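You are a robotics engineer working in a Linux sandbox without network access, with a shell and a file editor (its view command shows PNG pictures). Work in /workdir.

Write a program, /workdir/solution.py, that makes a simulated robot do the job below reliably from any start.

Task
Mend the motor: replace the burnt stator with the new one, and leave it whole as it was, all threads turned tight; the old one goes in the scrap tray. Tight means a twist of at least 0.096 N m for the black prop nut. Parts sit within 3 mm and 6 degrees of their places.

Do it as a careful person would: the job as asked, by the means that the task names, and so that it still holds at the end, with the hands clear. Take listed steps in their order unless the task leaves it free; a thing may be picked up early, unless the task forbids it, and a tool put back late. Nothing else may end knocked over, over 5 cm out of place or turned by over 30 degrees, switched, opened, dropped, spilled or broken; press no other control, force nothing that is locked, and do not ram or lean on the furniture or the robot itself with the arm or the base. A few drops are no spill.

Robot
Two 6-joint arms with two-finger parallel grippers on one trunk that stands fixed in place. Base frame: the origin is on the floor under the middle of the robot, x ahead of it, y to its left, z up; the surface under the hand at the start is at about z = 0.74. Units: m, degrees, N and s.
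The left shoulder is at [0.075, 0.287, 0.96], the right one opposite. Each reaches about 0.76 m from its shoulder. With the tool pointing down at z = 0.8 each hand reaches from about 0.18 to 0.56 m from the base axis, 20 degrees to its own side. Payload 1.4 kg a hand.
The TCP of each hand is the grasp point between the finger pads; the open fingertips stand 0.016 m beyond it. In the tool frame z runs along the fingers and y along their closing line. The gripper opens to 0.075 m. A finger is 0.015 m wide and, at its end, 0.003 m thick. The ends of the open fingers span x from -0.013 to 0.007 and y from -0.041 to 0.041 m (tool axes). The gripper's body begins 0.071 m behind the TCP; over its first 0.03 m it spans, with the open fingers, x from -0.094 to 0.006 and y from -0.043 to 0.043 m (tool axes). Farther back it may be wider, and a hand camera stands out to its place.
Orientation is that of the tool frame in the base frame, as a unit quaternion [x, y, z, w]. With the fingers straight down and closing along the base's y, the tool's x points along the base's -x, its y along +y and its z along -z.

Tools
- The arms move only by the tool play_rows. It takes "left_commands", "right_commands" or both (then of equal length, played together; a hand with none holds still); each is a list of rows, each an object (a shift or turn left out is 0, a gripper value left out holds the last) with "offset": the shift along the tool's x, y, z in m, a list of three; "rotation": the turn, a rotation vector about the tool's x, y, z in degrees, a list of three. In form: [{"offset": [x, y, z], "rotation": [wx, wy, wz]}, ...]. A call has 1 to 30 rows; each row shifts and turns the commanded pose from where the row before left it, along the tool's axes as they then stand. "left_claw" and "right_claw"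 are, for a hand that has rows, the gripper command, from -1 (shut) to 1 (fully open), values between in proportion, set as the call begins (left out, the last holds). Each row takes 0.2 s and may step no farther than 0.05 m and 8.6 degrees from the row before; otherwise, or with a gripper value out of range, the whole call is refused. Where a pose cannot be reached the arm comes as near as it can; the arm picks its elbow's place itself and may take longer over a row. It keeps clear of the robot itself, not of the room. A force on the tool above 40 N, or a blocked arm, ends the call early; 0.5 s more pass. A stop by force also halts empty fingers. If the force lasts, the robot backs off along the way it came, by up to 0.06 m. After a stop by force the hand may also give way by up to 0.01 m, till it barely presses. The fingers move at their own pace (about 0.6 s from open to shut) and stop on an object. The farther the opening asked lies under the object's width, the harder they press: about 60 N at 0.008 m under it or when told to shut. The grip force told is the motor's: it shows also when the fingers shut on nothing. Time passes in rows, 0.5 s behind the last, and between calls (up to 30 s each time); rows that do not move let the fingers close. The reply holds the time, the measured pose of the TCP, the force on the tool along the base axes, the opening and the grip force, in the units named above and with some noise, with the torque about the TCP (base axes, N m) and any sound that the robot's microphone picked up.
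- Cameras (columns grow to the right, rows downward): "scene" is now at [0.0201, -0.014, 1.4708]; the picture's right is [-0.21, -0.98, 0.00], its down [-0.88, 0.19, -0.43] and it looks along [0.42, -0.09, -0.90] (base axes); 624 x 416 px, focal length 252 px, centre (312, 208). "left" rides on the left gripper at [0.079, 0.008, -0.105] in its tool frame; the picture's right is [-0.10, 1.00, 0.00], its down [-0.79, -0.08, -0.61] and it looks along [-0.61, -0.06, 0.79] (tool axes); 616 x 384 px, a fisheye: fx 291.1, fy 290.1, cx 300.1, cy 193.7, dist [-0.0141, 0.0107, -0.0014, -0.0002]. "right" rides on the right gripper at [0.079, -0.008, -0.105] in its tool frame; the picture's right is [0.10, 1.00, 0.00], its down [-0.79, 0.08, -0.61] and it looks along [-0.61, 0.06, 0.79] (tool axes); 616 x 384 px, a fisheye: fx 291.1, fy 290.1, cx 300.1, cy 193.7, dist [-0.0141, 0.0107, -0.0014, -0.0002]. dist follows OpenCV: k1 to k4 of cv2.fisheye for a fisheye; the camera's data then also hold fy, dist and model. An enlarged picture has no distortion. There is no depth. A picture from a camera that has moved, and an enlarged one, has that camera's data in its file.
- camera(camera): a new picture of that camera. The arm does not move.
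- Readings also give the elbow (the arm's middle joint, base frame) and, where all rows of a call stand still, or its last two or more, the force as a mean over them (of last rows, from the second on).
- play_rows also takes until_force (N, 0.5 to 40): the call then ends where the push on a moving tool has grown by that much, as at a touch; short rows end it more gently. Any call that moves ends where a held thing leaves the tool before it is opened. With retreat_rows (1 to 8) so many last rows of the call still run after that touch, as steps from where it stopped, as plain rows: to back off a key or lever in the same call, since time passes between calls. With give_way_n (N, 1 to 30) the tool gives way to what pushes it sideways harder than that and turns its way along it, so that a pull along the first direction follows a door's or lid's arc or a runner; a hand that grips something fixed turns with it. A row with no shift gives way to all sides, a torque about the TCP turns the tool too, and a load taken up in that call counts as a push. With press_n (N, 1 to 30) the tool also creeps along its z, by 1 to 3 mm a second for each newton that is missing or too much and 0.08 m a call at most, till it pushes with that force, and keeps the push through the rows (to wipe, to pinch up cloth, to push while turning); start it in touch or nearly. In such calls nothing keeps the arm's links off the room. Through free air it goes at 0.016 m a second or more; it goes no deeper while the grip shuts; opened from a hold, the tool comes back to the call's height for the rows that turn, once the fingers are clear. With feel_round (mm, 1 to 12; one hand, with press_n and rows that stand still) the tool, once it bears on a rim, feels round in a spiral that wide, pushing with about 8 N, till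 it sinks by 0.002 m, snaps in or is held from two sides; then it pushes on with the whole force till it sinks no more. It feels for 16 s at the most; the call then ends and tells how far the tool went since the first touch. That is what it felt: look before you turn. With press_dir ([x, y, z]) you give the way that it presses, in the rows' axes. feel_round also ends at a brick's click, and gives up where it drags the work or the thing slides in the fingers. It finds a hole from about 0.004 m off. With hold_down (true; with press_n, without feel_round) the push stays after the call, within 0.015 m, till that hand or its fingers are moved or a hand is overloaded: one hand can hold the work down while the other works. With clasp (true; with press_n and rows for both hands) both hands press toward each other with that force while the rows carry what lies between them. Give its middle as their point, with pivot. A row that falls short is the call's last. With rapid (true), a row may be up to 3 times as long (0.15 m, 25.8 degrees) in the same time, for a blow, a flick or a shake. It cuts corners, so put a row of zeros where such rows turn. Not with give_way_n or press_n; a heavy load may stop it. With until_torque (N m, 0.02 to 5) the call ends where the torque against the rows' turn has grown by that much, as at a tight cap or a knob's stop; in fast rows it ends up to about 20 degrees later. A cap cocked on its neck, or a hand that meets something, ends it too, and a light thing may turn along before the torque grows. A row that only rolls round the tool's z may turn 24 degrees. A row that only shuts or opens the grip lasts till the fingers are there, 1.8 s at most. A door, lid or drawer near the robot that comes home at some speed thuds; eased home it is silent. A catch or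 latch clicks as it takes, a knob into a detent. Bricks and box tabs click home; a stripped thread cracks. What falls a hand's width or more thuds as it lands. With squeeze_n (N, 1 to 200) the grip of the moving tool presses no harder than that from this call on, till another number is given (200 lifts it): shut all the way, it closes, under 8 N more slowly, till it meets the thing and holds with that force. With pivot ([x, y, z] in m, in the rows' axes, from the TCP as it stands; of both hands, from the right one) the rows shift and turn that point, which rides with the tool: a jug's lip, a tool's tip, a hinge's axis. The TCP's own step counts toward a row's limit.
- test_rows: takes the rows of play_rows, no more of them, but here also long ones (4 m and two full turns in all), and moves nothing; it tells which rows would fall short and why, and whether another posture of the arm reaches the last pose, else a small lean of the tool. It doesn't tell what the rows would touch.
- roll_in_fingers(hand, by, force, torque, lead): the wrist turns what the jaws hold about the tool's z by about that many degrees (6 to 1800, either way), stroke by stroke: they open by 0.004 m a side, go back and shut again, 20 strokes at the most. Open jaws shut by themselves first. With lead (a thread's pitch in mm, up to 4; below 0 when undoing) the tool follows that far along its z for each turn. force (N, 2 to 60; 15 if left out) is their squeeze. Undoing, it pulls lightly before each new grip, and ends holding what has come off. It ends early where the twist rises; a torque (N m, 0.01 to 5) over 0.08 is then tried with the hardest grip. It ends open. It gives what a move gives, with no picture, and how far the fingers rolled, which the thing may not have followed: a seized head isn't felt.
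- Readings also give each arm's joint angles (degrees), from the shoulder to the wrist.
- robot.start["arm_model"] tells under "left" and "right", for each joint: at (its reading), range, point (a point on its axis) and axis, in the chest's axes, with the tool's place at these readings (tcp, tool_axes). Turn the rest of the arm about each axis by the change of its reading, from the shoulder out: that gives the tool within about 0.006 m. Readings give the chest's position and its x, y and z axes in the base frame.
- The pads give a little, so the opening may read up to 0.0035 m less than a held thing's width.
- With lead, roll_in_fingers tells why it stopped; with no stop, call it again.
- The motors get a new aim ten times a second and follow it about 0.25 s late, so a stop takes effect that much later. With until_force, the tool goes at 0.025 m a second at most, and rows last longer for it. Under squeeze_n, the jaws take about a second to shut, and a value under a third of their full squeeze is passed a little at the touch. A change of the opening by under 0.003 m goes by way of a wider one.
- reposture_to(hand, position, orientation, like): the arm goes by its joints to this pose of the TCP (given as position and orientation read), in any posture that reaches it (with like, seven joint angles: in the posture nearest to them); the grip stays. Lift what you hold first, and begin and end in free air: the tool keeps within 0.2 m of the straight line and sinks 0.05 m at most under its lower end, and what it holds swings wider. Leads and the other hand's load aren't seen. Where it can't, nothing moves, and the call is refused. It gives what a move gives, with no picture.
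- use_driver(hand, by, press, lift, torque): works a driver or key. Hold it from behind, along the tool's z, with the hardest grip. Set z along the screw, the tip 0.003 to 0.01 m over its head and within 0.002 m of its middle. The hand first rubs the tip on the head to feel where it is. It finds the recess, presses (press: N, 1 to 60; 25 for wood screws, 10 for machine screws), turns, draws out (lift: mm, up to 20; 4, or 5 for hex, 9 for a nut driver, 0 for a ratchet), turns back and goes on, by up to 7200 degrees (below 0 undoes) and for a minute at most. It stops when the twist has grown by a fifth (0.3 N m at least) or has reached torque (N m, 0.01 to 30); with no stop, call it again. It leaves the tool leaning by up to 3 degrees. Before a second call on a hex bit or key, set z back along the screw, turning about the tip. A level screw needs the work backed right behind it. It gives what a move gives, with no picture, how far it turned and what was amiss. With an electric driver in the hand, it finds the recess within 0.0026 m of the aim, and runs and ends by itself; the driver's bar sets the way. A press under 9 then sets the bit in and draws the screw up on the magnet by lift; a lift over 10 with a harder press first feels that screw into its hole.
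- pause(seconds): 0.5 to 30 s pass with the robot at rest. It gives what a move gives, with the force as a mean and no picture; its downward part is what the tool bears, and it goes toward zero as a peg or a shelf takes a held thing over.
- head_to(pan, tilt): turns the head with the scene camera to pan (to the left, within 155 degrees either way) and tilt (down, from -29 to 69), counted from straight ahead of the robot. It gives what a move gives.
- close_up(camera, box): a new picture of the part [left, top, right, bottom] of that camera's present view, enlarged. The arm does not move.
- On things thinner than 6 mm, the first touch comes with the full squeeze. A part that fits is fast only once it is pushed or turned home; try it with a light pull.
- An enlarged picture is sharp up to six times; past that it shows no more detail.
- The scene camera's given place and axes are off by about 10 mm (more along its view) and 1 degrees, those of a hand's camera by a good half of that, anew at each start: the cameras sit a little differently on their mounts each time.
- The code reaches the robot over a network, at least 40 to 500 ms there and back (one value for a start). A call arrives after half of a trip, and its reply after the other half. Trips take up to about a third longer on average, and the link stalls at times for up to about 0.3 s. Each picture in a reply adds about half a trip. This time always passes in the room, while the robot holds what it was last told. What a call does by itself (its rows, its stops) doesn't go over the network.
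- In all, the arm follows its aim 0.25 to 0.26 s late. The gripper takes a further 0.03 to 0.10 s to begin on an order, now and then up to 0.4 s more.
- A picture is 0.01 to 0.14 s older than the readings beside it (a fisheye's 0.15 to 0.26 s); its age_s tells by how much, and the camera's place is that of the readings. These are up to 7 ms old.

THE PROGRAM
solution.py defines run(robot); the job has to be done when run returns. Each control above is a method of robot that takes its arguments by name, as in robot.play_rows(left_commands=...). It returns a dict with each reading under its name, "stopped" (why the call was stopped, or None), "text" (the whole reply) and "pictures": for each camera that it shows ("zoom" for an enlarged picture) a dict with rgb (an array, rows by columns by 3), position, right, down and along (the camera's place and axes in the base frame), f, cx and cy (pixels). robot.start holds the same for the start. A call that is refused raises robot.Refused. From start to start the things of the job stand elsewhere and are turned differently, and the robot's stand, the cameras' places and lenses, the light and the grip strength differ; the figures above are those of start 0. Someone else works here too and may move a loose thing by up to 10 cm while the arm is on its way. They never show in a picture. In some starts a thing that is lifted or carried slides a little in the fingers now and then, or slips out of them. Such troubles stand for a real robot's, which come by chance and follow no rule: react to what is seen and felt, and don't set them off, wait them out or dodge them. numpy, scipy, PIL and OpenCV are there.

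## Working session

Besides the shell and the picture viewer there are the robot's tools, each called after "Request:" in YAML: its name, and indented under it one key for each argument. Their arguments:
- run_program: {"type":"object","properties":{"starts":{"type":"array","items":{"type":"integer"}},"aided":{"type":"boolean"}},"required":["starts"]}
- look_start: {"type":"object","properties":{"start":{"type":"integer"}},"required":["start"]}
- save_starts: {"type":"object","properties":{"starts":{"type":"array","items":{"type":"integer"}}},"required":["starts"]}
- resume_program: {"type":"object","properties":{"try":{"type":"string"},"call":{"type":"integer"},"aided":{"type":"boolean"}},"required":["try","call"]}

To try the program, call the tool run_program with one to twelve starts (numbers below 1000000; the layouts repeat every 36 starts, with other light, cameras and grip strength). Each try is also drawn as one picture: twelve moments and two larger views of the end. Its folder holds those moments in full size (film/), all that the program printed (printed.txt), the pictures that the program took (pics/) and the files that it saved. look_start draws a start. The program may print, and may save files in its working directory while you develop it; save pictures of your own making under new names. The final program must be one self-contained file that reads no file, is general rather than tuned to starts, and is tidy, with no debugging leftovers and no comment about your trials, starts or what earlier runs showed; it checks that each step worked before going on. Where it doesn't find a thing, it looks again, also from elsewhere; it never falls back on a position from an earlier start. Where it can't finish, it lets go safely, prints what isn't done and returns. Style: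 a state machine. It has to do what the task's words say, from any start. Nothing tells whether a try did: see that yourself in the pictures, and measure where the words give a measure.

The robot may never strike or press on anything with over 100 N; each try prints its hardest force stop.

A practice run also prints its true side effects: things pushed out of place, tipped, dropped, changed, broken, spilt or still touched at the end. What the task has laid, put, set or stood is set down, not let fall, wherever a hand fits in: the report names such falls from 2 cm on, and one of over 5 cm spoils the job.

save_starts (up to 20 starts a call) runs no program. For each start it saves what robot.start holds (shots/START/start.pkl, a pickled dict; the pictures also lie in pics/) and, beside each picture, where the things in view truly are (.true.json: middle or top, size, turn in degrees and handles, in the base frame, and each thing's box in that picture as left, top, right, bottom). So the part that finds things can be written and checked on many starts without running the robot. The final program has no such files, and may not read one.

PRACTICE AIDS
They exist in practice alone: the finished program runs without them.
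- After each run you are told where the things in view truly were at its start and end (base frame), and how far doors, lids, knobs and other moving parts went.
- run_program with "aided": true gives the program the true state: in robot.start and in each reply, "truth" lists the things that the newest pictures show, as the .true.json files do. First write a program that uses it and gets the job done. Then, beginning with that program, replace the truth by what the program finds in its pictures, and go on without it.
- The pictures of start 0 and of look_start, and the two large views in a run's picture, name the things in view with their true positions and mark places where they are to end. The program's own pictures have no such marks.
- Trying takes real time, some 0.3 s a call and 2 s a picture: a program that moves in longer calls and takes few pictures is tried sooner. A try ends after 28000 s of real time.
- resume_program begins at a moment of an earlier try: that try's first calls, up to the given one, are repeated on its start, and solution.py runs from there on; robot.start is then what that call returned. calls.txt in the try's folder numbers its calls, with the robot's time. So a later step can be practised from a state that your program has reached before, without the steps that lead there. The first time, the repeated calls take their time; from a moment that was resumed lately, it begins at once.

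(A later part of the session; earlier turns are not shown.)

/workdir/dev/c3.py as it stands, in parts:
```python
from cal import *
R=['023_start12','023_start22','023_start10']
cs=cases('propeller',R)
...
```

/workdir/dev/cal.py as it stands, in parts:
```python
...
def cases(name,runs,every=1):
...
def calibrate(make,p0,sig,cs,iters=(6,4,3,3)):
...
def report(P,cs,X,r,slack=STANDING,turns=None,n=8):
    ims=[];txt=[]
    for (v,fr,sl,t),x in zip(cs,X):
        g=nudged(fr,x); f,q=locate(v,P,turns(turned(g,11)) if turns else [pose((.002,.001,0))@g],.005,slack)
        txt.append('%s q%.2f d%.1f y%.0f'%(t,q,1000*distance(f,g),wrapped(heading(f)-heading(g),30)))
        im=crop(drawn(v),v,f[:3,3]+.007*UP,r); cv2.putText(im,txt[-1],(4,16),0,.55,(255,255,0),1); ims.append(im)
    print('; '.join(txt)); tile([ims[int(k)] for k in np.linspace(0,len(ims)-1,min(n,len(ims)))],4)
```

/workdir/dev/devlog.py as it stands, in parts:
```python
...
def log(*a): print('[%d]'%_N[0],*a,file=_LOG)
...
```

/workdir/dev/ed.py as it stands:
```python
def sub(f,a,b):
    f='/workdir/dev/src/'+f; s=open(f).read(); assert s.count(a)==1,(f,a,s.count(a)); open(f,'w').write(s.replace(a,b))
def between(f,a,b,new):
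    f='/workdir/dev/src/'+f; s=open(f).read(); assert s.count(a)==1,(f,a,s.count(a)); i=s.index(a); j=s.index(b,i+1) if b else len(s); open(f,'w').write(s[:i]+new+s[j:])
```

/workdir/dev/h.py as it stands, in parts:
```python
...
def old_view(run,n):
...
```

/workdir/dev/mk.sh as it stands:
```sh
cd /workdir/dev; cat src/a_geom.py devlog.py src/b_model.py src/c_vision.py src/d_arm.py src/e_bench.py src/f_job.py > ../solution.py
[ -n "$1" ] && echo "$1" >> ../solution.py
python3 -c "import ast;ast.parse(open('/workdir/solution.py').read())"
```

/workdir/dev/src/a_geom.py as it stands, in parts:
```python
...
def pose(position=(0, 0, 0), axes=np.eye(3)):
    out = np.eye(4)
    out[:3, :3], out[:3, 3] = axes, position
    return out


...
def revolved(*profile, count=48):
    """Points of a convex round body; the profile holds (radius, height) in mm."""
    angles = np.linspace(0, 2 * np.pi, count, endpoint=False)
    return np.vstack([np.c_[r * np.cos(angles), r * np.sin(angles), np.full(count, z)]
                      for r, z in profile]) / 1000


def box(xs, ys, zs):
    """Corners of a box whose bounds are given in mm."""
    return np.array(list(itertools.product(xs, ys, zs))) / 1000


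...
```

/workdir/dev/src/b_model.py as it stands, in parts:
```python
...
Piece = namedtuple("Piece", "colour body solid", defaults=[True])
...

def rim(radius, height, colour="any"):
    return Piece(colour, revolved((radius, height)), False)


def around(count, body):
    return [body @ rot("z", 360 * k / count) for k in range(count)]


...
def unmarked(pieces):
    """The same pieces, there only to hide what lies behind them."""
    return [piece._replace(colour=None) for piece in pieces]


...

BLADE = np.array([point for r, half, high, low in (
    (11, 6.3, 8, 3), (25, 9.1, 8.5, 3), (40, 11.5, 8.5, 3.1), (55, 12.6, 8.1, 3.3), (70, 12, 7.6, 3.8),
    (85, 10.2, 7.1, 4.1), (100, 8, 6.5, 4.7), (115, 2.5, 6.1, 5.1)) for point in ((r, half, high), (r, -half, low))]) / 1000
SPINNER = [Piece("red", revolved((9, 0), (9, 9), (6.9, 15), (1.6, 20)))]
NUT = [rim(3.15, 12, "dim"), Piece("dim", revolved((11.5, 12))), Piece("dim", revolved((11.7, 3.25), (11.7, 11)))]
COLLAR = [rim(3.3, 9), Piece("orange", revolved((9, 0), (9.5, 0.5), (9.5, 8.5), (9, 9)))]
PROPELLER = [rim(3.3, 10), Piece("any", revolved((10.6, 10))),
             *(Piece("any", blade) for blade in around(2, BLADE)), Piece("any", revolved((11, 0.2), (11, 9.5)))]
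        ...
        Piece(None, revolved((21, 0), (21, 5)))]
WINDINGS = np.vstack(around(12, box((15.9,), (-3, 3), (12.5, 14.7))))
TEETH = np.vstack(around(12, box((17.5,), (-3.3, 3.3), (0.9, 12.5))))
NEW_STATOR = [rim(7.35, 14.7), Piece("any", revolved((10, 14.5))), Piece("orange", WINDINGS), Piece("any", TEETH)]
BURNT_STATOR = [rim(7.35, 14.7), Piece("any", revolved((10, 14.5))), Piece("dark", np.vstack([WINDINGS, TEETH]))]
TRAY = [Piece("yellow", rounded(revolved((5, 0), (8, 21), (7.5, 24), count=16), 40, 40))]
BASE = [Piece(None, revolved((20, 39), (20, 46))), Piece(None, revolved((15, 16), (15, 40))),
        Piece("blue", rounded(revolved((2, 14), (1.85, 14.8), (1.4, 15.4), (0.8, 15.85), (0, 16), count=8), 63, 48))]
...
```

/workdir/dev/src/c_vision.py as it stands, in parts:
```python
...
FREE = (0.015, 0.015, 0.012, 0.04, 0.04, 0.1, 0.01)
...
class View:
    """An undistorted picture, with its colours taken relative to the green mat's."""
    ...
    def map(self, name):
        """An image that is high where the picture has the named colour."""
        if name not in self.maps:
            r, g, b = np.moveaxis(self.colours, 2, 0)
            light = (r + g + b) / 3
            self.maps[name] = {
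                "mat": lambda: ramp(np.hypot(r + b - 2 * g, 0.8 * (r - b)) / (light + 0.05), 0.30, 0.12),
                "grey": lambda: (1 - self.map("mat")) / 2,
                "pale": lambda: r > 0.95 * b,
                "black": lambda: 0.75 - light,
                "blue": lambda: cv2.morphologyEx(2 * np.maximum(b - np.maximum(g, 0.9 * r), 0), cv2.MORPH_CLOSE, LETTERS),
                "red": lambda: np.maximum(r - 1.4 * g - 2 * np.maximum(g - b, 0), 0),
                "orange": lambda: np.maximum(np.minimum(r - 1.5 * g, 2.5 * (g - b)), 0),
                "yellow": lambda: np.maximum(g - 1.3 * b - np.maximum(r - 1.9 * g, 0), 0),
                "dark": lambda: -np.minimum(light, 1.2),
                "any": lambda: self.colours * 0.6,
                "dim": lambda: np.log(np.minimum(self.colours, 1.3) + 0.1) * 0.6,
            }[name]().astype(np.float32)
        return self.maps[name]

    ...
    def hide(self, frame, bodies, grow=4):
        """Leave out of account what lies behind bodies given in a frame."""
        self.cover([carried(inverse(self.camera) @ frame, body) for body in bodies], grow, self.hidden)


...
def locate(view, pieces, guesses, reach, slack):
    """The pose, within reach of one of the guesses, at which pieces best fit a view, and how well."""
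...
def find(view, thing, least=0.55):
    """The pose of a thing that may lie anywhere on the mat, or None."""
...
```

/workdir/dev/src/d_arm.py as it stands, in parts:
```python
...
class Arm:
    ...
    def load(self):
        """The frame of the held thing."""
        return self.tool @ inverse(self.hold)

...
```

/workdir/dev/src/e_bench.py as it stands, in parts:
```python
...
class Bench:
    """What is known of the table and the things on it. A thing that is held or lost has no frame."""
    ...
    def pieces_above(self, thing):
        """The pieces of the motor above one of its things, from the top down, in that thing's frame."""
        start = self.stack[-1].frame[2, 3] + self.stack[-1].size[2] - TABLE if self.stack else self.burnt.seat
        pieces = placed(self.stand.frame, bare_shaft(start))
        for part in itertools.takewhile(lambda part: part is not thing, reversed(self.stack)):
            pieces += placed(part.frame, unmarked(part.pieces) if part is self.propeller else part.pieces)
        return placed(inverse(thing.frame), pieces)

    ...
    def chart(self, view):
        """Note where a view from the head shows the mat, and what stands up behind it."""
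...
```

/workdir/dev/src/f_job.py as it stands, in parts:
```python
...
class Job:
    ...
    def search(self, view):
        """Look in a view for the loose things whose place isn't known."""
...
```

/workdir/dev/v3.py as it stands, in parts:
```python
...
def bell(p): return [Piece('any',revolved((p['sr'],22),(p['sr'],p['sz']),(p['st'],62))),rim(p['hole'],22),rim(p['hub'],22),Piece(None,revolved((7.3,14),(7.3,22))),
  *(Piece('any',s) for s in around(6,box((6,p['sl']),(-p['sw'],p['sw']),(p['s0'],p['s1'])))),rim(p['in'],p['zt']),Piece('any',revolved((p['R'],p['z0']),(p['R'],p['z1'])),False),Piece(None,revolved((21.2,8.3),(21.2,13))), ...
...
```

View /tmp/m.png

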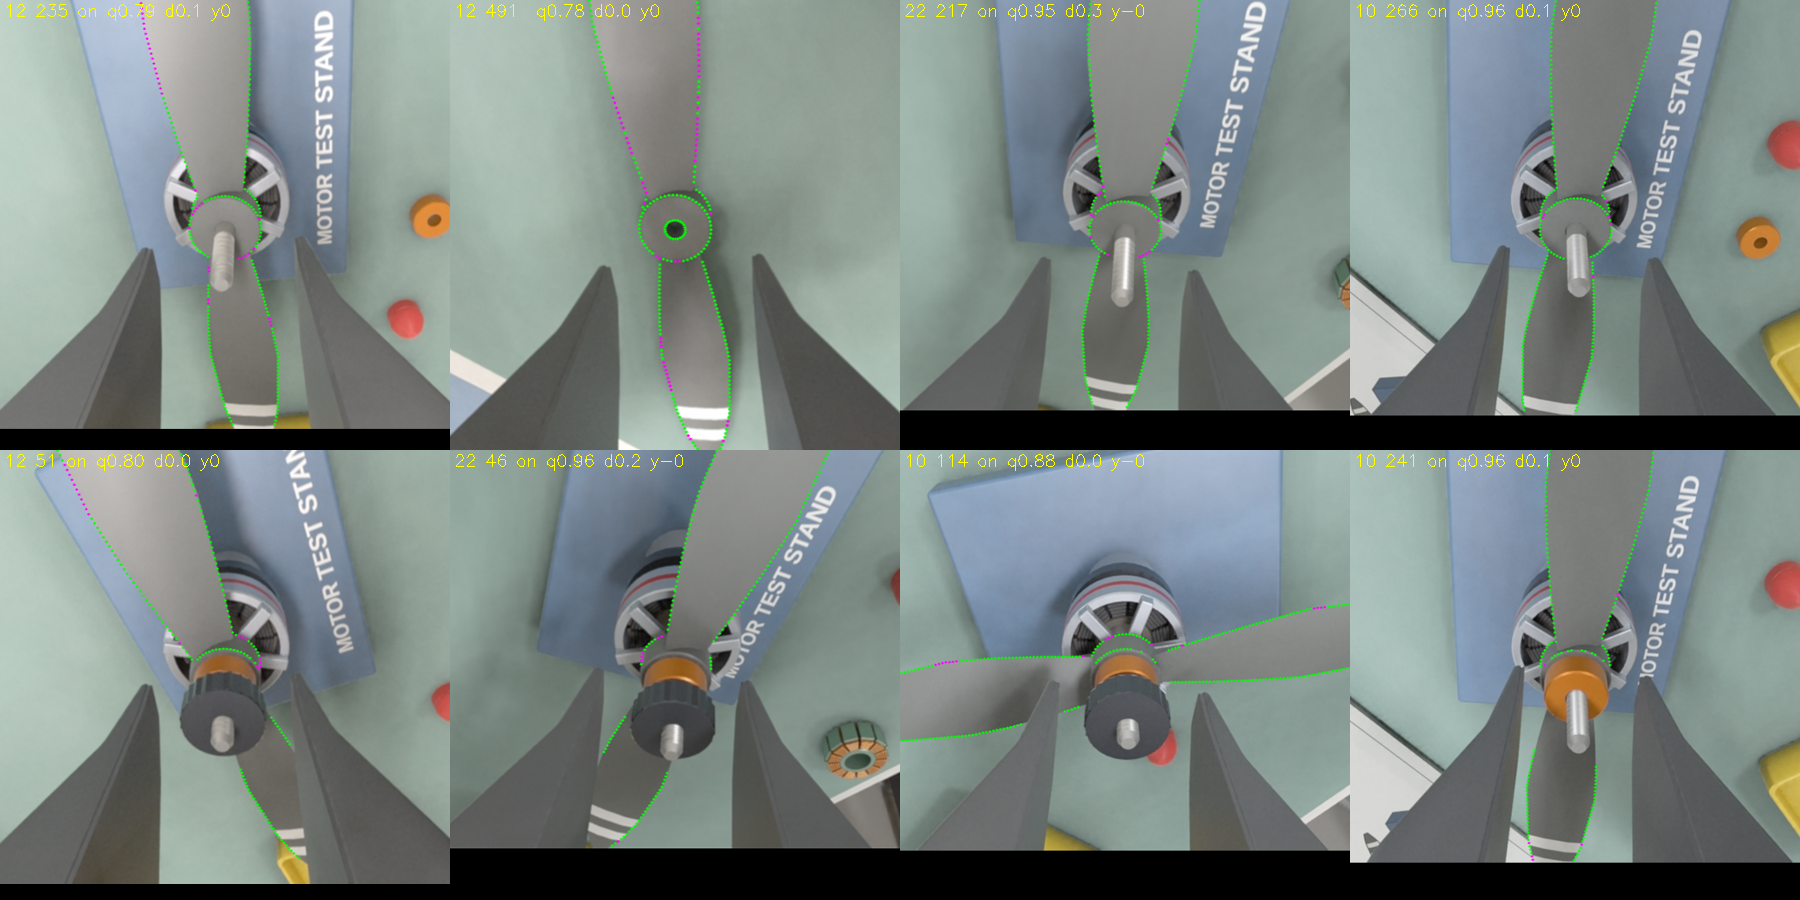

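```bash
cd /workdir/dev; cat > /tmp/e.py <<'E'
from ed import *
sub('c_vision.py','''                "any": lambda: self.colours * 0.6,
                "dim": lambda: np.log(np.minimum(self.colours, 1.3) + 0.1) * 0.6,
''','''                "any": lambda: np.log(self.colours + 0.1) @ (1.2 * np.eye(3) - 0.2),
''')
between('b_model.py','BLADE = ','SPINNER = ','''BLADE = np.array([point for r, half, high, low in (
    (11, 6.8, 8.7, 3.3), (25, 9.3, 8.9, 3.3), (40, 11.5, 8.9, 3.3), (55, 12.9, 8.2, 3.5), (85, 11, 7.2, 4.4),
    (100, 8, 6.6, 4.8), (115, 2.4, 6, 5.1)) for point in ((r, half, high), (r, -half, low))]) / 1000
''')
between('b_model.py','NUT = [','COLLAR = ','''NUT = [rim(3.15, 12), Piece("any", revolved((11.5, 12))), Piece("any", revolved((11.7, 3.25), (11.7, 11)))]
''')
between('b_model.py','PROPELLER = [','BELL = ','''PROPELLER = [rim(3.15, 10), Piece("any", revolved((11, 10))), Piece(None, box((-13, 13), (-6, 6), (3, 8))),
             *(Piece("any", blade) for blade in around(2, BLADE)), Piece("any", revolved((11, 0.6), (11, 9.5)))]
''')
between('b_model.py','WINDINGS = ','TRAY = ','''TOOTH = box((17.4,), (-3.8, 3.8), (0.6, 12.4))
WINDINGS = np.vstack(around(12, np.vstack([box((15.6,), (-3, 3), (14.6,)), TOOTH[1::2]])))
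STATOR = [rim(7.3, 14.5), Piece("any", revolved((9.9, 14.5))), Piece("any", WINDINGS),
          *(Piece("any", tooth, False) for tooth in around(12, TOOTH))]
''')
sub('b_model.py','''def rim(radius, height, colour="any"):
    return Piece(colour,''','''def rim(radius, height):
    return Piece("any",''')
sub('e_bench.py','BURNT_STATOR','STATOR');sub('e_bench.py','NEW_STATOR','STATOR')
E
PYTHONPATH=. python3 /tmp/e.py; sh mk.sh; cat > c4.py <<'E'
from cal import *
R=['023_start12','023_start22','023_start10']
cs=cases('bell',R)
def make(p): return [rim(p[0], 22), rim(p[1], 22), Piece(None, revolved((7.4, 14), (7.4, 22))),
        *(Piece("any", spoke) for spoke in around(6, box((6, p[2]), (-p[3], p[3]), (p[4], p[5])))),
        rim(p[6], p[7]), Piece("any", revolved((p[8], p[9]), (p[8], p[10])), False),
        Piece(None, revolved((21, 8.3), (21, 13.5))), Piece("red", revolved((21, p[11]), (21, 8))),
        Piece(None, revolved((21, 0), (21, 5)))]
p,X=calibrate(make,[3.3,7.15,20.5,1.87,15,17.8,18.15,13.9,21,.3,13.5,5],.4,cs)
report(make(p),cs,X,.032,turns=Bench().bell.turns); os.rename('/tmp/m.png','/tmp/m1.png')
cs=cases('collar',R)
def make(p): return [rim(p[0], 9), Piece("orange", revolved((p[1]-.5, p[2]), (p[1], p[2]+.5), (p[1], 8.5), (p[1]-.5, 9)))]
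p,X=calibrate(make,[3.3,9.5,0],.4,cs);report(make(p),cs,X,.018,n=4); os.rename('/tmp/m.png','/tmp/m2.png')
cs=cases('spinner',R)
def make(p): return [Piece("red", revolved((p[0], p[4]), (p[0], p[1]), (p[2], 15), (p[3], 20)))]
p,X=calibrate(make,[9,9,6.9,1.6,0],.4,cs);report(make(p),cs,X,.018,n=4)
cv2.imwrite('/tmp/m.png',cv2.resize(np.vstack([cv2.imread('/tmp/m%s.png'%k) for k in('1','2','')]),None,fx=.75,fy=.75,interpolation=cv2.INTER_AREA))
E
python3 c4.py
```

```text
[3.23, 6.99, 20.44, 1.97, 15.16, 17.68, 18.09, 13.89, 21.03, 0.32, 13.27, 5.06]
[0.02, 0.02, 0.03, 0.02, 0.04, 0.04, 0.02, 0.03, 0.03, 0.07, 0.06, 0.07]
12 264 on q0.91 d0.1 y-0; 12 267 on q0.90 d0.0 y-0; 12 281 on q0.93 d0.1 y-0; 12 284 on q0.88 d0.1 y-0; 12 295  q0.94 d0.1 y0; 12 299  q0.92 d0.1 y-0; 12 311  q0.94 d0.2 y0; 12 450  q0.93 d0.1 y0; 12 459  q0.94 d0.2 y-0; 12 465  q0.92 d0.0 y-0; 12 469  q0.95 d0.1 y0; 12 489 on q0.90 d0.1 y0; 22 245 on q0.94 d0.0 y-0; 22 248 on q0.89 d0.0 y-0; 22 260  q0.88 d0.0 y-0; 22 264  q0.88 d0.0 y-0; 22 274  q0.92 d0.1 y-0
[3.22, 9.34, -0.27]
[0.02, 0.03, 0.09]
12 204 on q0.94 d0.0 y-0; 12 208 on q0.92 d0.1 y0; 12 218  q1.00 d0.0 y0; 12 222  q1.00 d0.0 y-0; 12 233  q0.94 d0.0 y-0; 12 546  q0.94 d0.0 y-0; 12 553  q0.92 d0.0 y-0; 12 557  q1.00 d0.0 y-0; 12 562  q1.00 d0.0 y-0; 12 586 on q0.94 d0.0 y-0; 22 188 on q0.98 d0.1 y0; 22 191 on q1.00 d0.1 y0; 22 201  q1.00 d0.0 y0; 22 205  q1.00 d0.1 y-0; 22 215  q0.97 d0.0 y-0; 10 238 on q0.94 d0.0 y-0; 10 241 on q0.98 d0.0 y-0; 10 250  q1.00 d0.0 y-0; 10 254  q0.99 d0.0 y0; 10 264  q0.96 d0.0 y0
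[8.92, 9.59, 7.04, 2.12, 0.42]
[0.03, 0.19, 0.06, 0.19, 0.13]
12 10 on q1.00 d0.0 y-0; 12 15 on q0.74 d0.1 y0; 12 25  q0.74 d0.1 y0; 12 29  q0.85 d0.0 y0; 12 42  q1.00 d0.0 y-0; 22 10 on q1.00 d0.1 y-0; 22 13 on q1.00 d0.1 y0; 22 24  q0.92 d0.0 y-0; 22 28  q0.98 d0.0 y0; 22 38  q1.00 d0.0 y0; 10 12 on q1.00 d0.0 y-0; 10 15 on q1.00 d0.1 y-0; 10 27 on q1.00 d0.1 y-0; 10 30 on q1.00 d0.1 y-0; 10 41 on q1.00 d0.1 y-0; 10 44 on q1.00 d0.1 y-0; 10 55  q1.00 d0.0 y-0; 10 59  q0.77 d0.0 y0; 10 69  q1.00 d0.0 y-0
```

View /tmp/m.png

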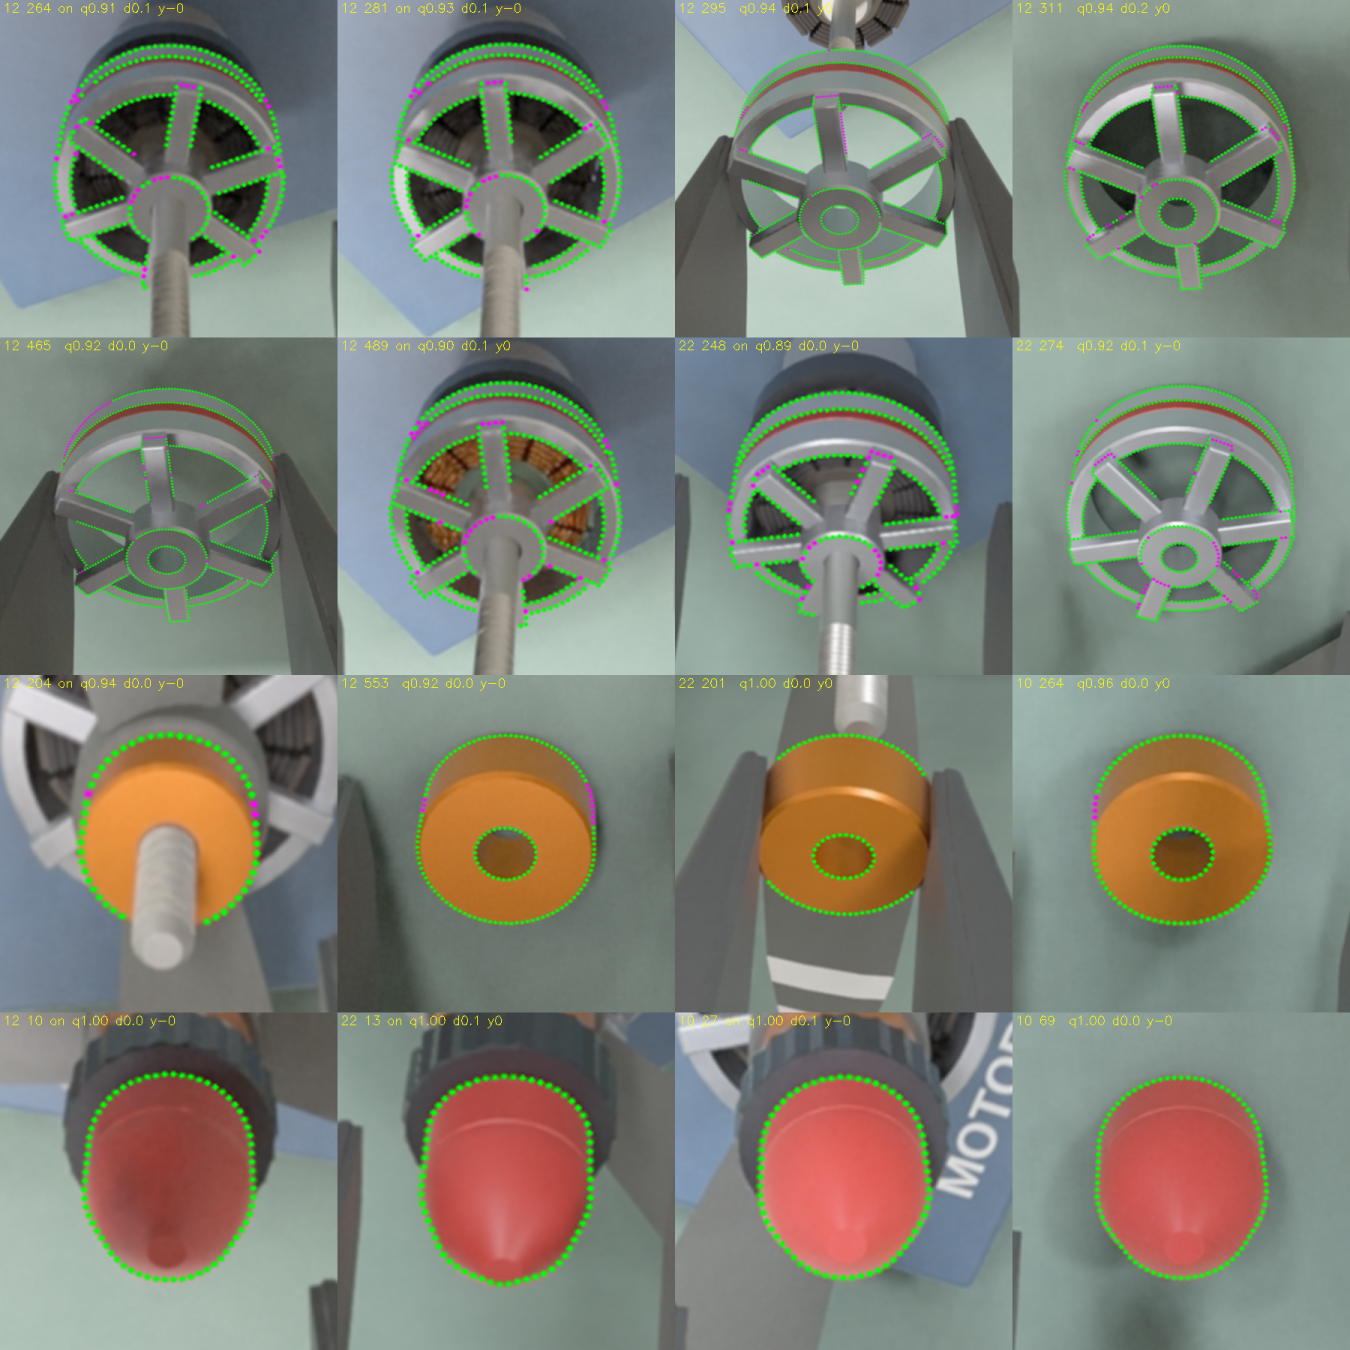

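```bash
cd /workdir/dev; cat > /tmp/e.py <<'E'
from ed import *
sub('c_vision.py','''"red": lambda: np.maximum(r - 1.4 * g - 2 * np.maximum(g - b, 0), 0),''','''"red": lambda: np.maximum(r - 1.4 * g - 2 * np.maximum(g - b, 0), 0) / (0.5 * r + 0.3),''')
between('b_model.py','BELL = ','TOOTH = ','''BELL = [rim(3.2, 22), rim(7, 22), Piece(None, revolved((7.3, 14), (7.3, 22))),
        *(Piece("any", spoke) for spoke in around(6, box((6, 20.5), (-2, 2), (15.2, 17.7)))),
        rim(18.1, 13.9), Piece("any", revolved((21, 0.3), (21, 13.3)), False),
        Piece(None, revolved((21, 8.3), (21, 13.3))), Piece("red", revolved((21, 5), (21, 8))),
        Piece(None, revolved((21, 0), (21, 5)))]
''')
between('b_model.py','SPINNER = ','NUT = ','''SPINNER = [Piece("red", revolved((9, 0.3), (9, 9.5), (7.1, 15), (2.2, 20)))]
''')
between('b_model.py','COLLAR = ','PROPELLER = ','''COLLAR = [rim(3.2, 9), Piece("orange", revolved((9, 0), (9.4, 0.3), (9.4, 8.5), (8.9, 9)))]
''')
E
PYTHONPATH=. python3 /tmp/e.py; sh mk.sh; cat > c5.py <<'E'
from cal import *
R=['023_start12','023_start22','023_start10']
cs=cases('spinner',R)
for col in('red','any'):
    def make(p): return [Piece(col, revolved((p[0], p[4]), (p[0], p[1]), (p[2], 15), (p[3], 20)))]
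    p,X=calibrate(make,[9,9,6.9,1.6,0],.4,cs);report(make(p),cs,X,.018,n=4)
cs=cases('collar',R)
def make(p): return [rim(p[0], 9), Piece("any", revolved((p[1]-.5, p[2]), (p[1], p[2]+.5), (p[1], 8.5), (p[1]-.5, 9)))]
p,X=calibrate(make,[3.3,9.5,0],.4,cs);report(make(p),cs,X,.018,n=4)
E
python3 c5.py | cut -c1-330; cat > s1.py <<'E'
from h import *
import time
for run,ns in (('023_start13',(8,15,22)),('023_start12',(8,10,44,51,235,313,401,422,586)),('023_start22',(8,46,48,217,287)),('023_start10',(10,77,114))):
    o=[]
    for n in ns:
        v,job=old_view(run,n); b=job.bench; stand=b.stand
        if n<9 or run.endswith('13') or (n==10 and run.endswith('10')):
            v.camera=pose((.01,-.015,.005))@v.camera
        ab=b.pieces_above(stand); t=time.time()
        f,q=locate(v,unmarked(ab)+BASE,[stand.frame],.07 if n<23 else .02,FREE); f2,q2=locate(v,ab+BASE,[f],.001,FREE)
        o.append('%d %.2f %.2f %.1fs'%(n,q,q2,time.time()-t))
    print(run,'; '.join(o))
E
python3 s1.py; ls /workdir/runs/*/dbg/*chart.pkl | wc -l; ls /workdir/shots | wc -l
```

```text
[9.11, 9.27, 7.15, 2.25, 0.48]
[0.03, 0.2, 0.06, 0.2, 0.13]
12 10 on q1.00 d0.0 y-0; 12 15 on q0.66 d0.3 y-0; 12 25  q0.94 d0.0 y-0; 12 29  q0.90 d0.0 y0; 12 42  q1.00 d0.0 y-0; 22 10 on q1.00 d0.1 y-0; 22 13 on q1.00 d0.1 y-0; 22 24  q0.93 d0.2 y0; 22 28  q1.00 d0.0 y-0; 22 38  q1.00 d0.0 y0; 10 12 on q1.00 d0.1 y0; 10 15 on q1.00 d0.1 y0; 10 27 on q1.00 d0.1 y-0; 10 30 on q1.00 d0.1 y0
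[9.06, 9.34, 7.15, 2.29, 0.66]
[0.03, 0.21, 0.06, 0.19, 0.13]
12 10 on q1.00 d0.0 y0; 12 15 on q0.91 d0.1 y0; 12 25  q0.77 d0.0 y0; 12 29  q0.93 d0.0 y0; 12 42  q1.00 d0.0 y0; 22 10 on q0.99 d0.1 y-0; 22 13 on q1.00 d0.1 y-0; 22 24  q0.95 d0.1 y-0; 22 28  q0.95 d0.0 y-0; 22 38  q1.00 d0.0 y0; 10 12 on q1.00 d0.1 y-0; 10 15 on q1.00 d0.1 y0; 10 27 on q1.00 d0.1 y-0; 10 30 on q1.00 d0.1 y0; 
[3.23, 9.39, -0.18]
[0.02, 0.03, 0.09]
12 204 on q0.90 d0.0 y-0; 12 208 on q1.00 d0.0 y0; 12 218  q1.00 d0.0 y0; 12 222  q1.00 d0.0 y0; 12 233  q0.98 d0.0 y0; 12 546  q0.98 d0.0 y0; 12 553  q0.99 d0.0 y0; 12 557  q1.00 d0.0 y0; 12 562  q1.00 d0.0 y-0; 12 586 on q0.96 d0.0 y-0; 22 188 on q0.98 d0.2 y0; 22 191 on q0.98 d0.3 y0; 22 201  q1.00 d0.0 y0; 22 205  q1.00 d0.0
023_start13 8 1.00 0.90 0.3s; 15 1.00 0.86 0.2s; 22 1.00 0.89 0.2s
023_start12 8 1.00 0.82 0.2s; 10 1.00 0.93 0.2s; 44 1.00 0.95 0.3s; 51 0.98 0.95 0.3s; 235 1.00 0.96 0.3s; 313 1.00 0.86 0.2s; 401 0.97 0.86 0.2s; 422 0.93 0.79 0.2s; 586 1.00 0.96 0.2s
023_start22 8 1.00 0.90 0.2s; 46 1.00 0.95 0.2s; 48 1.00 0.94 0.2s; 217 1.00 0.97 0.2s; 287 1.00 0.85 0.3s
023_start10 10 1.00 1.00 0.1s; 77 1.00 0.94 0.2s; 114 1.00 0.83 0.2s
13
36
```

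```bash
cd /workdir/dev; cat > c6.py <<'E'
from cal import *
cs=cases('spinner',['023_start12'])[1:4]+cases('spinner',['023_start10'])[7:8]
X=[np.zeros(6)]*4
report([Piece('red',revolved((9.1,.4),(9.1,9.3),(7.15,15),(2.25,20)))],cs,X,.018); os.rename('/tmp/m.png','/tmp/m1.png')
report([Piece('any',revolved((9.1,.4),(9.1,9.3),(7.15,15),(2.25,20)))],cs,X,.018)
cv2.imwrite('/tmp/m.png',cv2.resize(np.vstack([cv2.imread('/tmp/m%s.png'%k) for k in('1','')]),None,fx=.75,fy=.75,interpolation=cv2.INTER_AREA))
E
python3 c6.py
```

```text
12 15 on q0.64 d0.3 y-0; 12 25  q0.77 d0.2 y-0; 12 29  q0.87 d0.2 y0; 10 59  q0.70 d0.2 y0
12 15 on q0.90 d0.3 y0; 12 25  q0.78 d0.1 y0; 12 29  q0.98 d0.0 y0; 10 59  q0.96 d0.1 y-0
```

View /tmp/m.png

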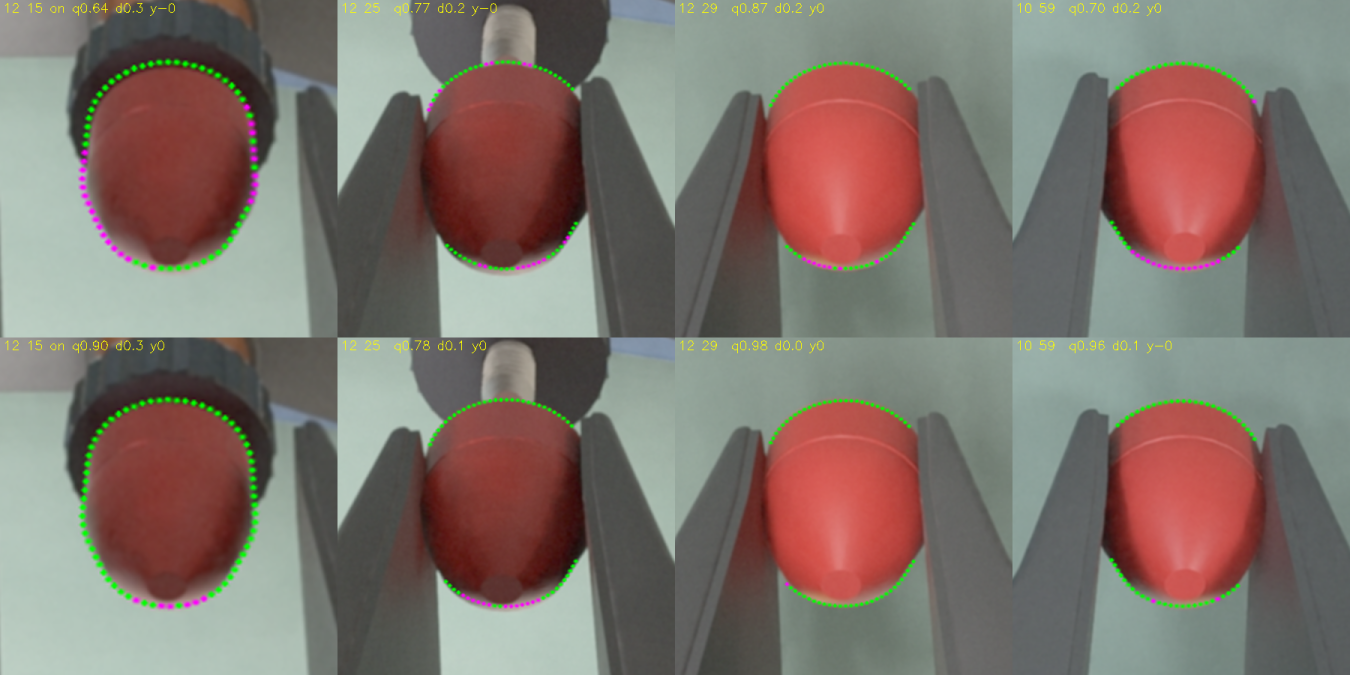

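```bash
cd /workdir/dev; cat > /tmp/e.py <<'E'
from ed import *
between('b_model.py','SPINNER = ','NUT = ','''SPINNER = [Piece("any", revolved((9.05, 0.4), (9.05, 9.3), (7.15, 15), (2.25, 20)))]
''')
sub('b_model.py','Piece("orange", revolved((9, 0)','Piece("any", revolved((9, 0)')
E
PYTHONPATH=. python3 /tmp/e.py; sh mk.sh; head -12 p1.py; cat > f1.py <<'E'
from h import *
L=[]
S.log=lambda *a: L.append(' '.join(str(x) for x in a))
S.show=lambda *a:0
for f in sorted(glob.glob('/workdir/runs/*/dbg/*chart.pkl')):
    p=pickle.load(open(f,'rb'))[0]; b=Bench(); v=View(p); o=[]
    for t in b.things:
        L.clear(); fr=find(v,t,.4 if t is b.stand else .55)
        if t is b.stand: v.hide(fr,[t.points,box((-115,115),(-12,12),(76,86)),box((-21,21),(-21,21),(0,128))])
        qs=[re.search(r'q\S+ c\S+',l).group(0) for l in L if l.startswith('recog')]; sc=[l.split()[-1] for l in L if l.startswith('likely')]
        if qs: o.append('%s %s %s'%(t.name.split()[-1 if 'stator' not in t.name else 0],'-' if fr is None else (fr[:2,3]*1000).astype(int),','.join(a+'/'+c for a,c in zip(sc,qs))))
    print(f[14:-10],' | '.join(o[2:]))
E
python3 f1.py
```

```text
from u import *
import time,os
os.chdir('/tmp')
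exec(open('/workdir/solution.py').read())
def log(*a):
    if a[0] in("likely","recognise"): print("     ",a[1][:5],a[-1] if a[0]=="likely" else a[2],end="")
def show(*a): pass
dump=show
ims=[]
def desc(m,t):
    if m.arm is None: return t.name+' NONE'
    return '%s %s c%.1f l%.0f y%s'%(t.name[:5],m.arm.side[0],m.cost,-Rotation.from_matrix(m.hold[:3,:3]@DOWN).as_euler('ZYX',True)[1],[round(heading(turned(f@m.hold,180))) for f in (t.frame,m.goal)])
020_start13/dbg/003 burnt [348 -10] 0.42/q0.97 c0.20 | new [348 -10] 0.59/q0.98 c0.31 | bell [346 -10] 0.73/q0.73 c0.59 | propeller - 0.55/q0.53 c0.64,0.53/q0.52 c0.91,0.53/q0.31 c0.92 | collar [337  -8] 0.43/q0.81 c0.23 | nut [354  -8] 0.45/q0.86 c0.20
023_start10/dbg/003 burnt [324  53] 0.39/q0.67 c0.80 | bell - 0.55/q0.38 c0.36,0.54/q0.50 c0.86,0.54/q0.42 c0.36 | propeller [313  41] 0.55/q0.57 c0.96 | collar [ 205 -278] 0.3/q0.75 c0.25 | nut [229 -58] 0.42/q0.73 c0.66
023_start10/dbg/025 burnt [219 -60] 0.4/q0.65 c0.79 | bell - 0.55/q0.41 c0.35,0.54/q0.49 c0.84,0.54/q0.48 c0.36 | propeller - 0.56/q0.54 c0.98,0.55/q0.43 c0.87,0.54/q0.42 c0.98 | collar [ 205 -278] 0.29/q0.79 c0.26 | nut [225 -53] 0.44/q0.58 c0.91
023_start10/dbg/039 burnt [213 -59] 0.41/q0.57 c0.91 | bell - 0.54/q0.42 c0.87,0.54/q0.47 c0.44,0.54/q0.38 c0.36 | propeller [307  30] 0.58/q0.64 c0.98 | collar [ 205 -278] 0.28/q0.77 c0.27 | nut [238 -48] 0.44/q0.67 c0.64
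023_start12/dbg/003 burnt [681  29] 0.72/q0.90 c0.49 | new [681  29] 0.53/q0.90 c0.19 | bell [673  29] 0.86/q0.74 c0.59 | propeller - 0.61/q0.52 c0.84,0.59/q0.32 c0.87,0.57/q0.32 c0.96 | collar [682  28] 0.42/q0.81 c0.15 | nut [665  27] 0.63/q0.89 c0.49 | spinner [ 822 -263] 0.35/q0.58 c0.56
023_start12/dbg/279 burnt [681  30] 0.72/q0.91 c0.48 | new [681  29] 0.52/q0.91 c0.19 | bell [674  30] 0.85/q0.79 c0.62 | propeller [ 603 -158] 0.62/q0.56 c0.82 | collar [409 126] 0.96/q1.00 c0.70 | nut [494 189] 0.7/q0.96 c0.97 | spinner [457 162] 1.0/q1.00 c0.84
023_start12/dbg/318 burnt [681  30] 0.72/q0.92 c0.48 | new [681  30] 0.51/q0.92 c0.18 | bell [673  29] 0.86/q0.74 c0.59 | propeller - 0.61/q0.55 c0.80,0.56/q0.29 c0.97,0.56/q0.30 c0.87 | collar [409 126] 0.96/q1.00 c0.71 | nut [494 189] 0.7/q0.53 c0.35,0.67/q0.96 c0.96 | spinner [457 162] 1.0/q1.00 c0.85
023_start13/dbg/003 burnt [348 -10] 0.42/q0.97 c0.19 | new [348 -10] 0.59/q0.98 c0.31 | bell [346  -9] 0.72/q0.72 c0.58 | propeller - 0.55/q0.52 c0.64,0.53/q0.53 c0.91,0.53/q0.31 c0.93 | collar [339 -20] 0.43/q0.83 c0.25 | nut [337  -4] 0.45/q0.86 c0.23
023_start13/dbg/010 burnt [348  -9] 0.41/q0.97 c0.19 | new [348 -10] 0.58/q0.98 c0.31 | bell [346 -10] 0.72/q0.72 c0.58 | propeller [442   0] 0.55/q0.55 c0.64 | collar [337  -8] 0.43/q0.83 c0.25 | nut [342 -10] 0.45/q0.83 c0.33
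023_start13/dbg/017 burnt [348 -10] 0.41/q0.97 c0.19 | new [348 -10] 0.58/q0.98 c0.31 | bell [346  -9] 0.72/q0.74 c0.57 | propeller - 0.55/q0.51 c0.63,0.54/q0.30 c0.92,0.54/q0.52 c0.89 | collar [337  -8] 0.43/q0.83 c0.24 | nut [355  -8] 0.45/q0.83 c0.21
023_start22/dbg/003 burnt [390  59] 0.45/q0.91 c0.22 | new [390  59] 0.59/q0.91 c0.32 | bell [387  58] 0.7/q0.75 c0.55 | propeller [310  71] 0.54/q0.29 c0.83,0.53/q0.44 c0.84,0.52/q0.56 c0.99 | collar [396  60] 0.47/q0.79 c0.14 | nut [395  61] 0.47/q0.83 c0.22
023_start22/dbg/278 burnt [ 396 -207] 0.44/q0.86 c0.23 | new [390  59] 0.59/q0.92 c0.33 | bell [ 395 -205] 0.76/q0.98 c0.76 | propeller [ 354 -124] 0.6/q1.00 c0.84 | collar [353  -2] 0.99/q1.00 c0.82 | nut [336 -58] 0.57/q0.98 c0.26 | spinner [386 -45] 0.99/q1.00 c0.86
023_start22/dbg/282 burnt [390  59] 0.44/q0.88 c0.21 | new [390  59] 0.59/q0.91 c0.33 | bell [ 395 -205] 0.75/q0.98 c0.76 | propeller [ 354 -124] 0.6/q0.99 c0.84 | collar [353  -2] 0.99/q1.00 c0.83 | nut [336 -58] 0.57/q0.98 c0.24 | spinner [386 -45] 0.99/q1.00 c0.86
```

```bash
cd /workdir/runs; grep -E "^ \.(5[2-9]|6[0-9]|15[0-9]|16[0-2]) " 023_start12/log.txt | sed -e "s/'//g" | cut -c1-165; grep -h -i -E "torque|twist" */printed.txt */log.txt 2>/dev/null | grep -v -E "sight|wrist_torque" | cut -c1-260 | sort | uniq -c | sort -rn | head -5; grep -h -B6 -A3 "snap" */log.txt */printed.txt | cut -c1-200 | head -24
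```

```text
 .52 l 17  t 88.0 p [439.8  30.6 842.2] lag [ 0.8  1.4 -2.2] [ 0.8 -0.1  0.7] F [2.77, -1.92, -0.31] Tz 0.01 w 38.6 0.0 
 .54 l 3  t 90.0 p [439.4  30.5 843.7] lag [ 0.2  1.4 -0.8] [ 0.4 -0.5  0.6] F [-0.63, 0.75, -0.33] Tz 0.01 w 38.6 0.0 
 .55 l 3  t 91.4 p [440.3  28.6 845.6] lag [1.3 0.5 0.7] [ 0.2 -0.6  0.5] F [-1.18, 1.59, -0.33] Tz 0.0 w 38.6 0.1 
 .56 l 2 {squeeze_n: 35, left_claw: -1.0} t 93.2 p [439.1  28.5 845.6] lag [0.2 0.4 0.7] [ 0.3 -0.2  0.5] F [-1.24, 1.43, 0.16] Tz 0.14 w 22.6 31.8 
 .57 l 17  t 97.3 p [436.2  32.9 844.7] lag [0.1 0.2 1.4] [ 0.1 -0.1 -0.9] F [1.88, -0.7, 5.87] Tz -0.06 w 22.6 31.7 
 .58 l 1 {left_claw: 0.032} t 98.6 p [435.   33.3 843.6] lag [-1.1  0.6  0.3] [ 0.1  0.1 -0.7] F [1.26, -0.98, 1.78] Tz -0.01 w 38.6 0.0 
 .59 l 17  t 102.8 p [439.4  30.6 842.6] lag [ 0.3  1.5 -2.2] [ 0.3 -0.   0.8] F [2.49, -2.03, -0.23] Tz 0.02 w 38.6 0.1 
 .60 l 3  t 104.2 p [439.5  28.8 844.3] lag [ 0.8  1.3 -2.8] [ 0.2 -0.2  0.6] F [0.2, -0.14, -0.86] Tz 0.02 w 38.6 0.1 
 .61 l 2 {squeeze_n: 35, left_claw: -1.0} t 106.0 p [439.  28. 848.] lag [0.3 0.5 0.9] [ 0.  -0.   0.4] F [0.71, -0.33, 2.03] Tz 0.04 w 22.6 31.6 
 .62 l 17  t 110.2 p [436.7  33.3 846.5] lag [0.6 0.6 2.8] [-0.1 -0.3 -1.1] F [2.06, -1.17, 7.66] Tz -0.08 w 22.6 31.2 
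 .63 l 1 {left_claw: 0.032} t 112.3 p [436.7  32.7 847.3] lag [0.6 0.  3.6] [ 0.  -0.4 -1.2] F [-0.49, 0.12, -0.17] Tz 0.01 w 38.6 0.0 
 .64 l 17  t 116.5 p [440.2  30.6 843. ] lag [ 1.1  1.5 -2.1] [ 0.5 -0.2  0.6] F [0.03, -0.37, -0.54] Tz 0.01 w 38.6 0.1 
 .65 l 3  t 117.9 p [438.5  28.9 843.8] lag [ 0.6  1.4 -3.5] [ 0.5 -0.2  0.2] F [-0.15, 0.11, -0.9] Tz 0.02 w 38.6 0.1 
 .66 l 2 {squeeze_n: 35, left_claw: -1.0} t 119.9 p [438.9  28.4 844.8] lag [ 1.   0.9 -2.5] [ 0.3 -0.1  0.2] F [-0.29, 0.48, -0.21] Tz 0.01 w 22.6 31.8 
 .67 l 17  t 124.2 p [436.7  33.3 843.8] lag [ 0.6  0.6 -0.1] [ 0.1 -0.2 -0.9] F [0.1, 0.17, 0.98] Tz 0.01 w 22.6 32.1 
 .68 l 1 {left_claw: 0.032} t 125.4 p [435.2  33.3 842.5] lag [-0.9  0.5 -1.4] [ 0.3 -0.  -0.3] F [0.79, -0.57, -0.27] Tz -0.03 w 38.6 0.0 
 .69 l 17  t 129.6 p [439.3  30.  843.6] lag [ 0.2  0.8 -1.9] [ 0.6 -0.3  0.7] F [1.62, -1.29, -0.13] Tz 0.03 w 38.6 0.0 
 .150 l 3  t 320.6 p [434.7  31.5 849.2] lag [-0.7 -0.4 -2.3] [-0.2  0.1 -1. ] F [-2.99, 1.6, 0.01] Tz -0.05 w 23.0 31.0 
 .151 l 3  t 322.0 p [434.8  31.6 849.5] lag [-0.6 -0.3 -3.2] [-0.1  0.1 -0.9] F [-3.44, 1.72, -2.83] Tz -0.04 w 23.0 31.6 
 .152 l 3  t 323.4 p [434.9  31.5 849.1] lag [-0.5 -0.4 -0.7] [-0.1  0.1 -0.9] F [0.01, -0.39, 0.24] Tz -0.06 w 23.0 31.3 
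 .153 l 1 {left_claw: 0.032} t 324.6 p [434.9  31.4 849.1] lag [-0.5 -0.5 -0.7] [-0.1  0.1 -0.9] F [0.14, 0.11, -0.87] Tz -0.03 w 39.0 0.1 
 .154 l 17  t 328.8 p [440.4  30.  847.1] lag [ 1.3  0.9 -2.7] [ 0.7 -0.   0.6] F [2.49, -1.75, -0.17] Tz -0.02 w 39.0 0.0 
 .155 l 3  t 330.2 p [438.4  29.5 850.5] lag [ 0.6  1.3 -2. ] [ 0.5 -0.   0.4] F [2.06, -1.54, -0.3] Tz 0.0 w 39.0 0.1 
 .156 l 2 {squeeze_n: 35, left_claw: -1.0} t 332.1 p [438.9  30.2 850. ] lag [ 1.1  2.  -2.5] [ 0.7 -0.1  0.2] F [-0.61, 1.08, -0.27] Tz 0.01 w 23.0 32.1 
 .157 l 17  t 336.4 p [433.6  31.5 849. ] lag [-1.9 -0.4 -0.4] [-0.1  0.3 -1.1] F [2.46, -1.62, 2.77] Tz -0.05 w 23.0 32.1 
 .158 l 3  t 337.8 p [433.7  31.6 849.2] lag [-1.8 -0.3 -1.4] [-0.1  0.3 -0.9] F [-1.47, -0.14, 0.26] Tz -0.07 w 23.0 32.1 
 .159 l 3  t 339.1 p [433.6  31.6 849.5] lag [-1.9 -0.3 -2.3] [-0.1  0.3 -0.9] F [0.12, -1.3, 0.05] Tz -0.07 w 23.0 32.3 
 .160 l 3  t 340.5 p [433.6  31.5 849.9] lag [-1.8 -0.4 -3.2] [-0.2  0.4 -0.9] F [-4.08, 0.61, -5.21] Tz -0.02 w 23.0 31.8 
 .161 l 3  t 341.9 p [433.7  31.5 849.4] lag [-1.7 -0.4 -0.9] [-0.2  0.4 -0.9] F [-0.99, -0.36, -0.26] Tz -0.05 w 23.0 32.1 
 .162 l 1 {left_claw: 0.032} t 343.1 p [433.5  32.2 848.6] lag [-1.9  0.3 -1.7] [-0.2  0.5 -0.5] F [0.81, -0.83, -0.79] Tz -0.03 w 39.0 0.0 
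      1  .7 roll r 0 {'by': 720, 'lead': 1.0, 'force': 15, 'torque': 0.13} t 842.7 p [ 402.4 -194.1  861.1] lag [2.  5.8 0.7] [ 0.7  0.2 13.6] F [-3.1, -1.2, -1.0] Tz 0.04 w 36.4 0.2 fingers rolled: 720.0 | strokes: 6
      1  .19 roll r 0 {'by': 720, 'lead': 1.0, 'force': 15, 'torque': 0.13} t 963.3 p [ 400.7 -200.8  854.2] lag [ 1.9 -0.9 -1.2] [ 1.6  0.8 35.6] F [1.5, 0.8, 0.7] Tz -0.01 w 36.7 0.0 fingers rolled: 137.0 | strokes: 5 | stopped: the twist at the wrist rose to the to
      1  .13 roll r 0 {'by': 720, 'lead': 1.0, 'force': 15, 'torque': 0.13} t 922.1 p [ 401.9 -195.3  859.3] lag [2.4 3.3 3.2] [ 0.4  0.8 -2.2] F [-2.1, -0.3, 0.4] Tz 0.01 w 36.9 0.1 fingers rolled: 720.0 | strokes: 8
      1  .1 roll r 0 {'by': 720, 'lead': 1.0, 'force': 15, 'torque': 0.13} t 777.3 p [ 405.1 -194.7  863.9] lag [ 5.5 -0.5  9.8] [ 1.2  0.5 12.4] F [-1.3, -0.1, 0.1] Tz 0.07 w 36.9 0.0 fingers rolled: 720.0 | strokes: 6
 .284 play r 13  t 1604.1 p [ 397.5 -197.7  892.3] lag [-1.5  0.3  0.3] [-0.2 -0.1 -0.1] F [-2.0, 0.2, -1.3] Tz -0.04 w 16.9 53.2 
[285] sight [1. 1. 1.] moved [-0.8  1.5 -0.8] rel [ -2.3   1.8 151.5] z [ 0.4 -1.4]
 .288 play r 4  t 1606.1 p [ 396.7 -198.7  876.6] lag [-3.5  0.8  1.4] [-0.4  0.5 -0.1] F [-1.4, -0.3, 0.5] Tz -0.03 w 16.9 53.5 
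 .291 play r 4  t 1607.8 p [ 398.8 -200.4  874.3] lag [-4.4  0.1  0.1] [-0.4  0.6 -0.1] F [-2.0, -1.4, -0.6] Tz -0.01 w 16.9 53.1 
 .294 play r 4  t 1609.6 p [ 401.8 -198.8  875.5] lag [-2.4  0.7  0.3] [-0.3  0.3 -0.1] F [-2.4, -0.3, -0.9] Tz -0.01 w 16.9 53.3 
[295]    TRUTH red spinner [0.402, -0.198, 0.87] -95.0 1 [0.86, 0.88]
 .298 play r 12  t 1613.0 p [ 400.  -198.9  863.2] lag [-4.2  0.6  4. ] [-0.3  1.  -0.1] F [-0.4, 0.4, 7.3] Tz -0.01 w 16.9 53.6 heard: snap
[299]    TRUTH red spinner [0.399, -0.198, 0.858] -94.0 2 [0.848, 0.869]
 .302 play r 5  t 1615.0 p [ 399.9 -199.4  862.5] lag [-4.3  0.1  7.3] [-0.3  1.  -0.1] F [2.1, 1.3, 16.1] Tz -0.02 w 16.7 53.0 
[303]    TRUTH red spinner [0.399, -0.198, 0.858] -94.0 2 [0.848, 0.869]
```

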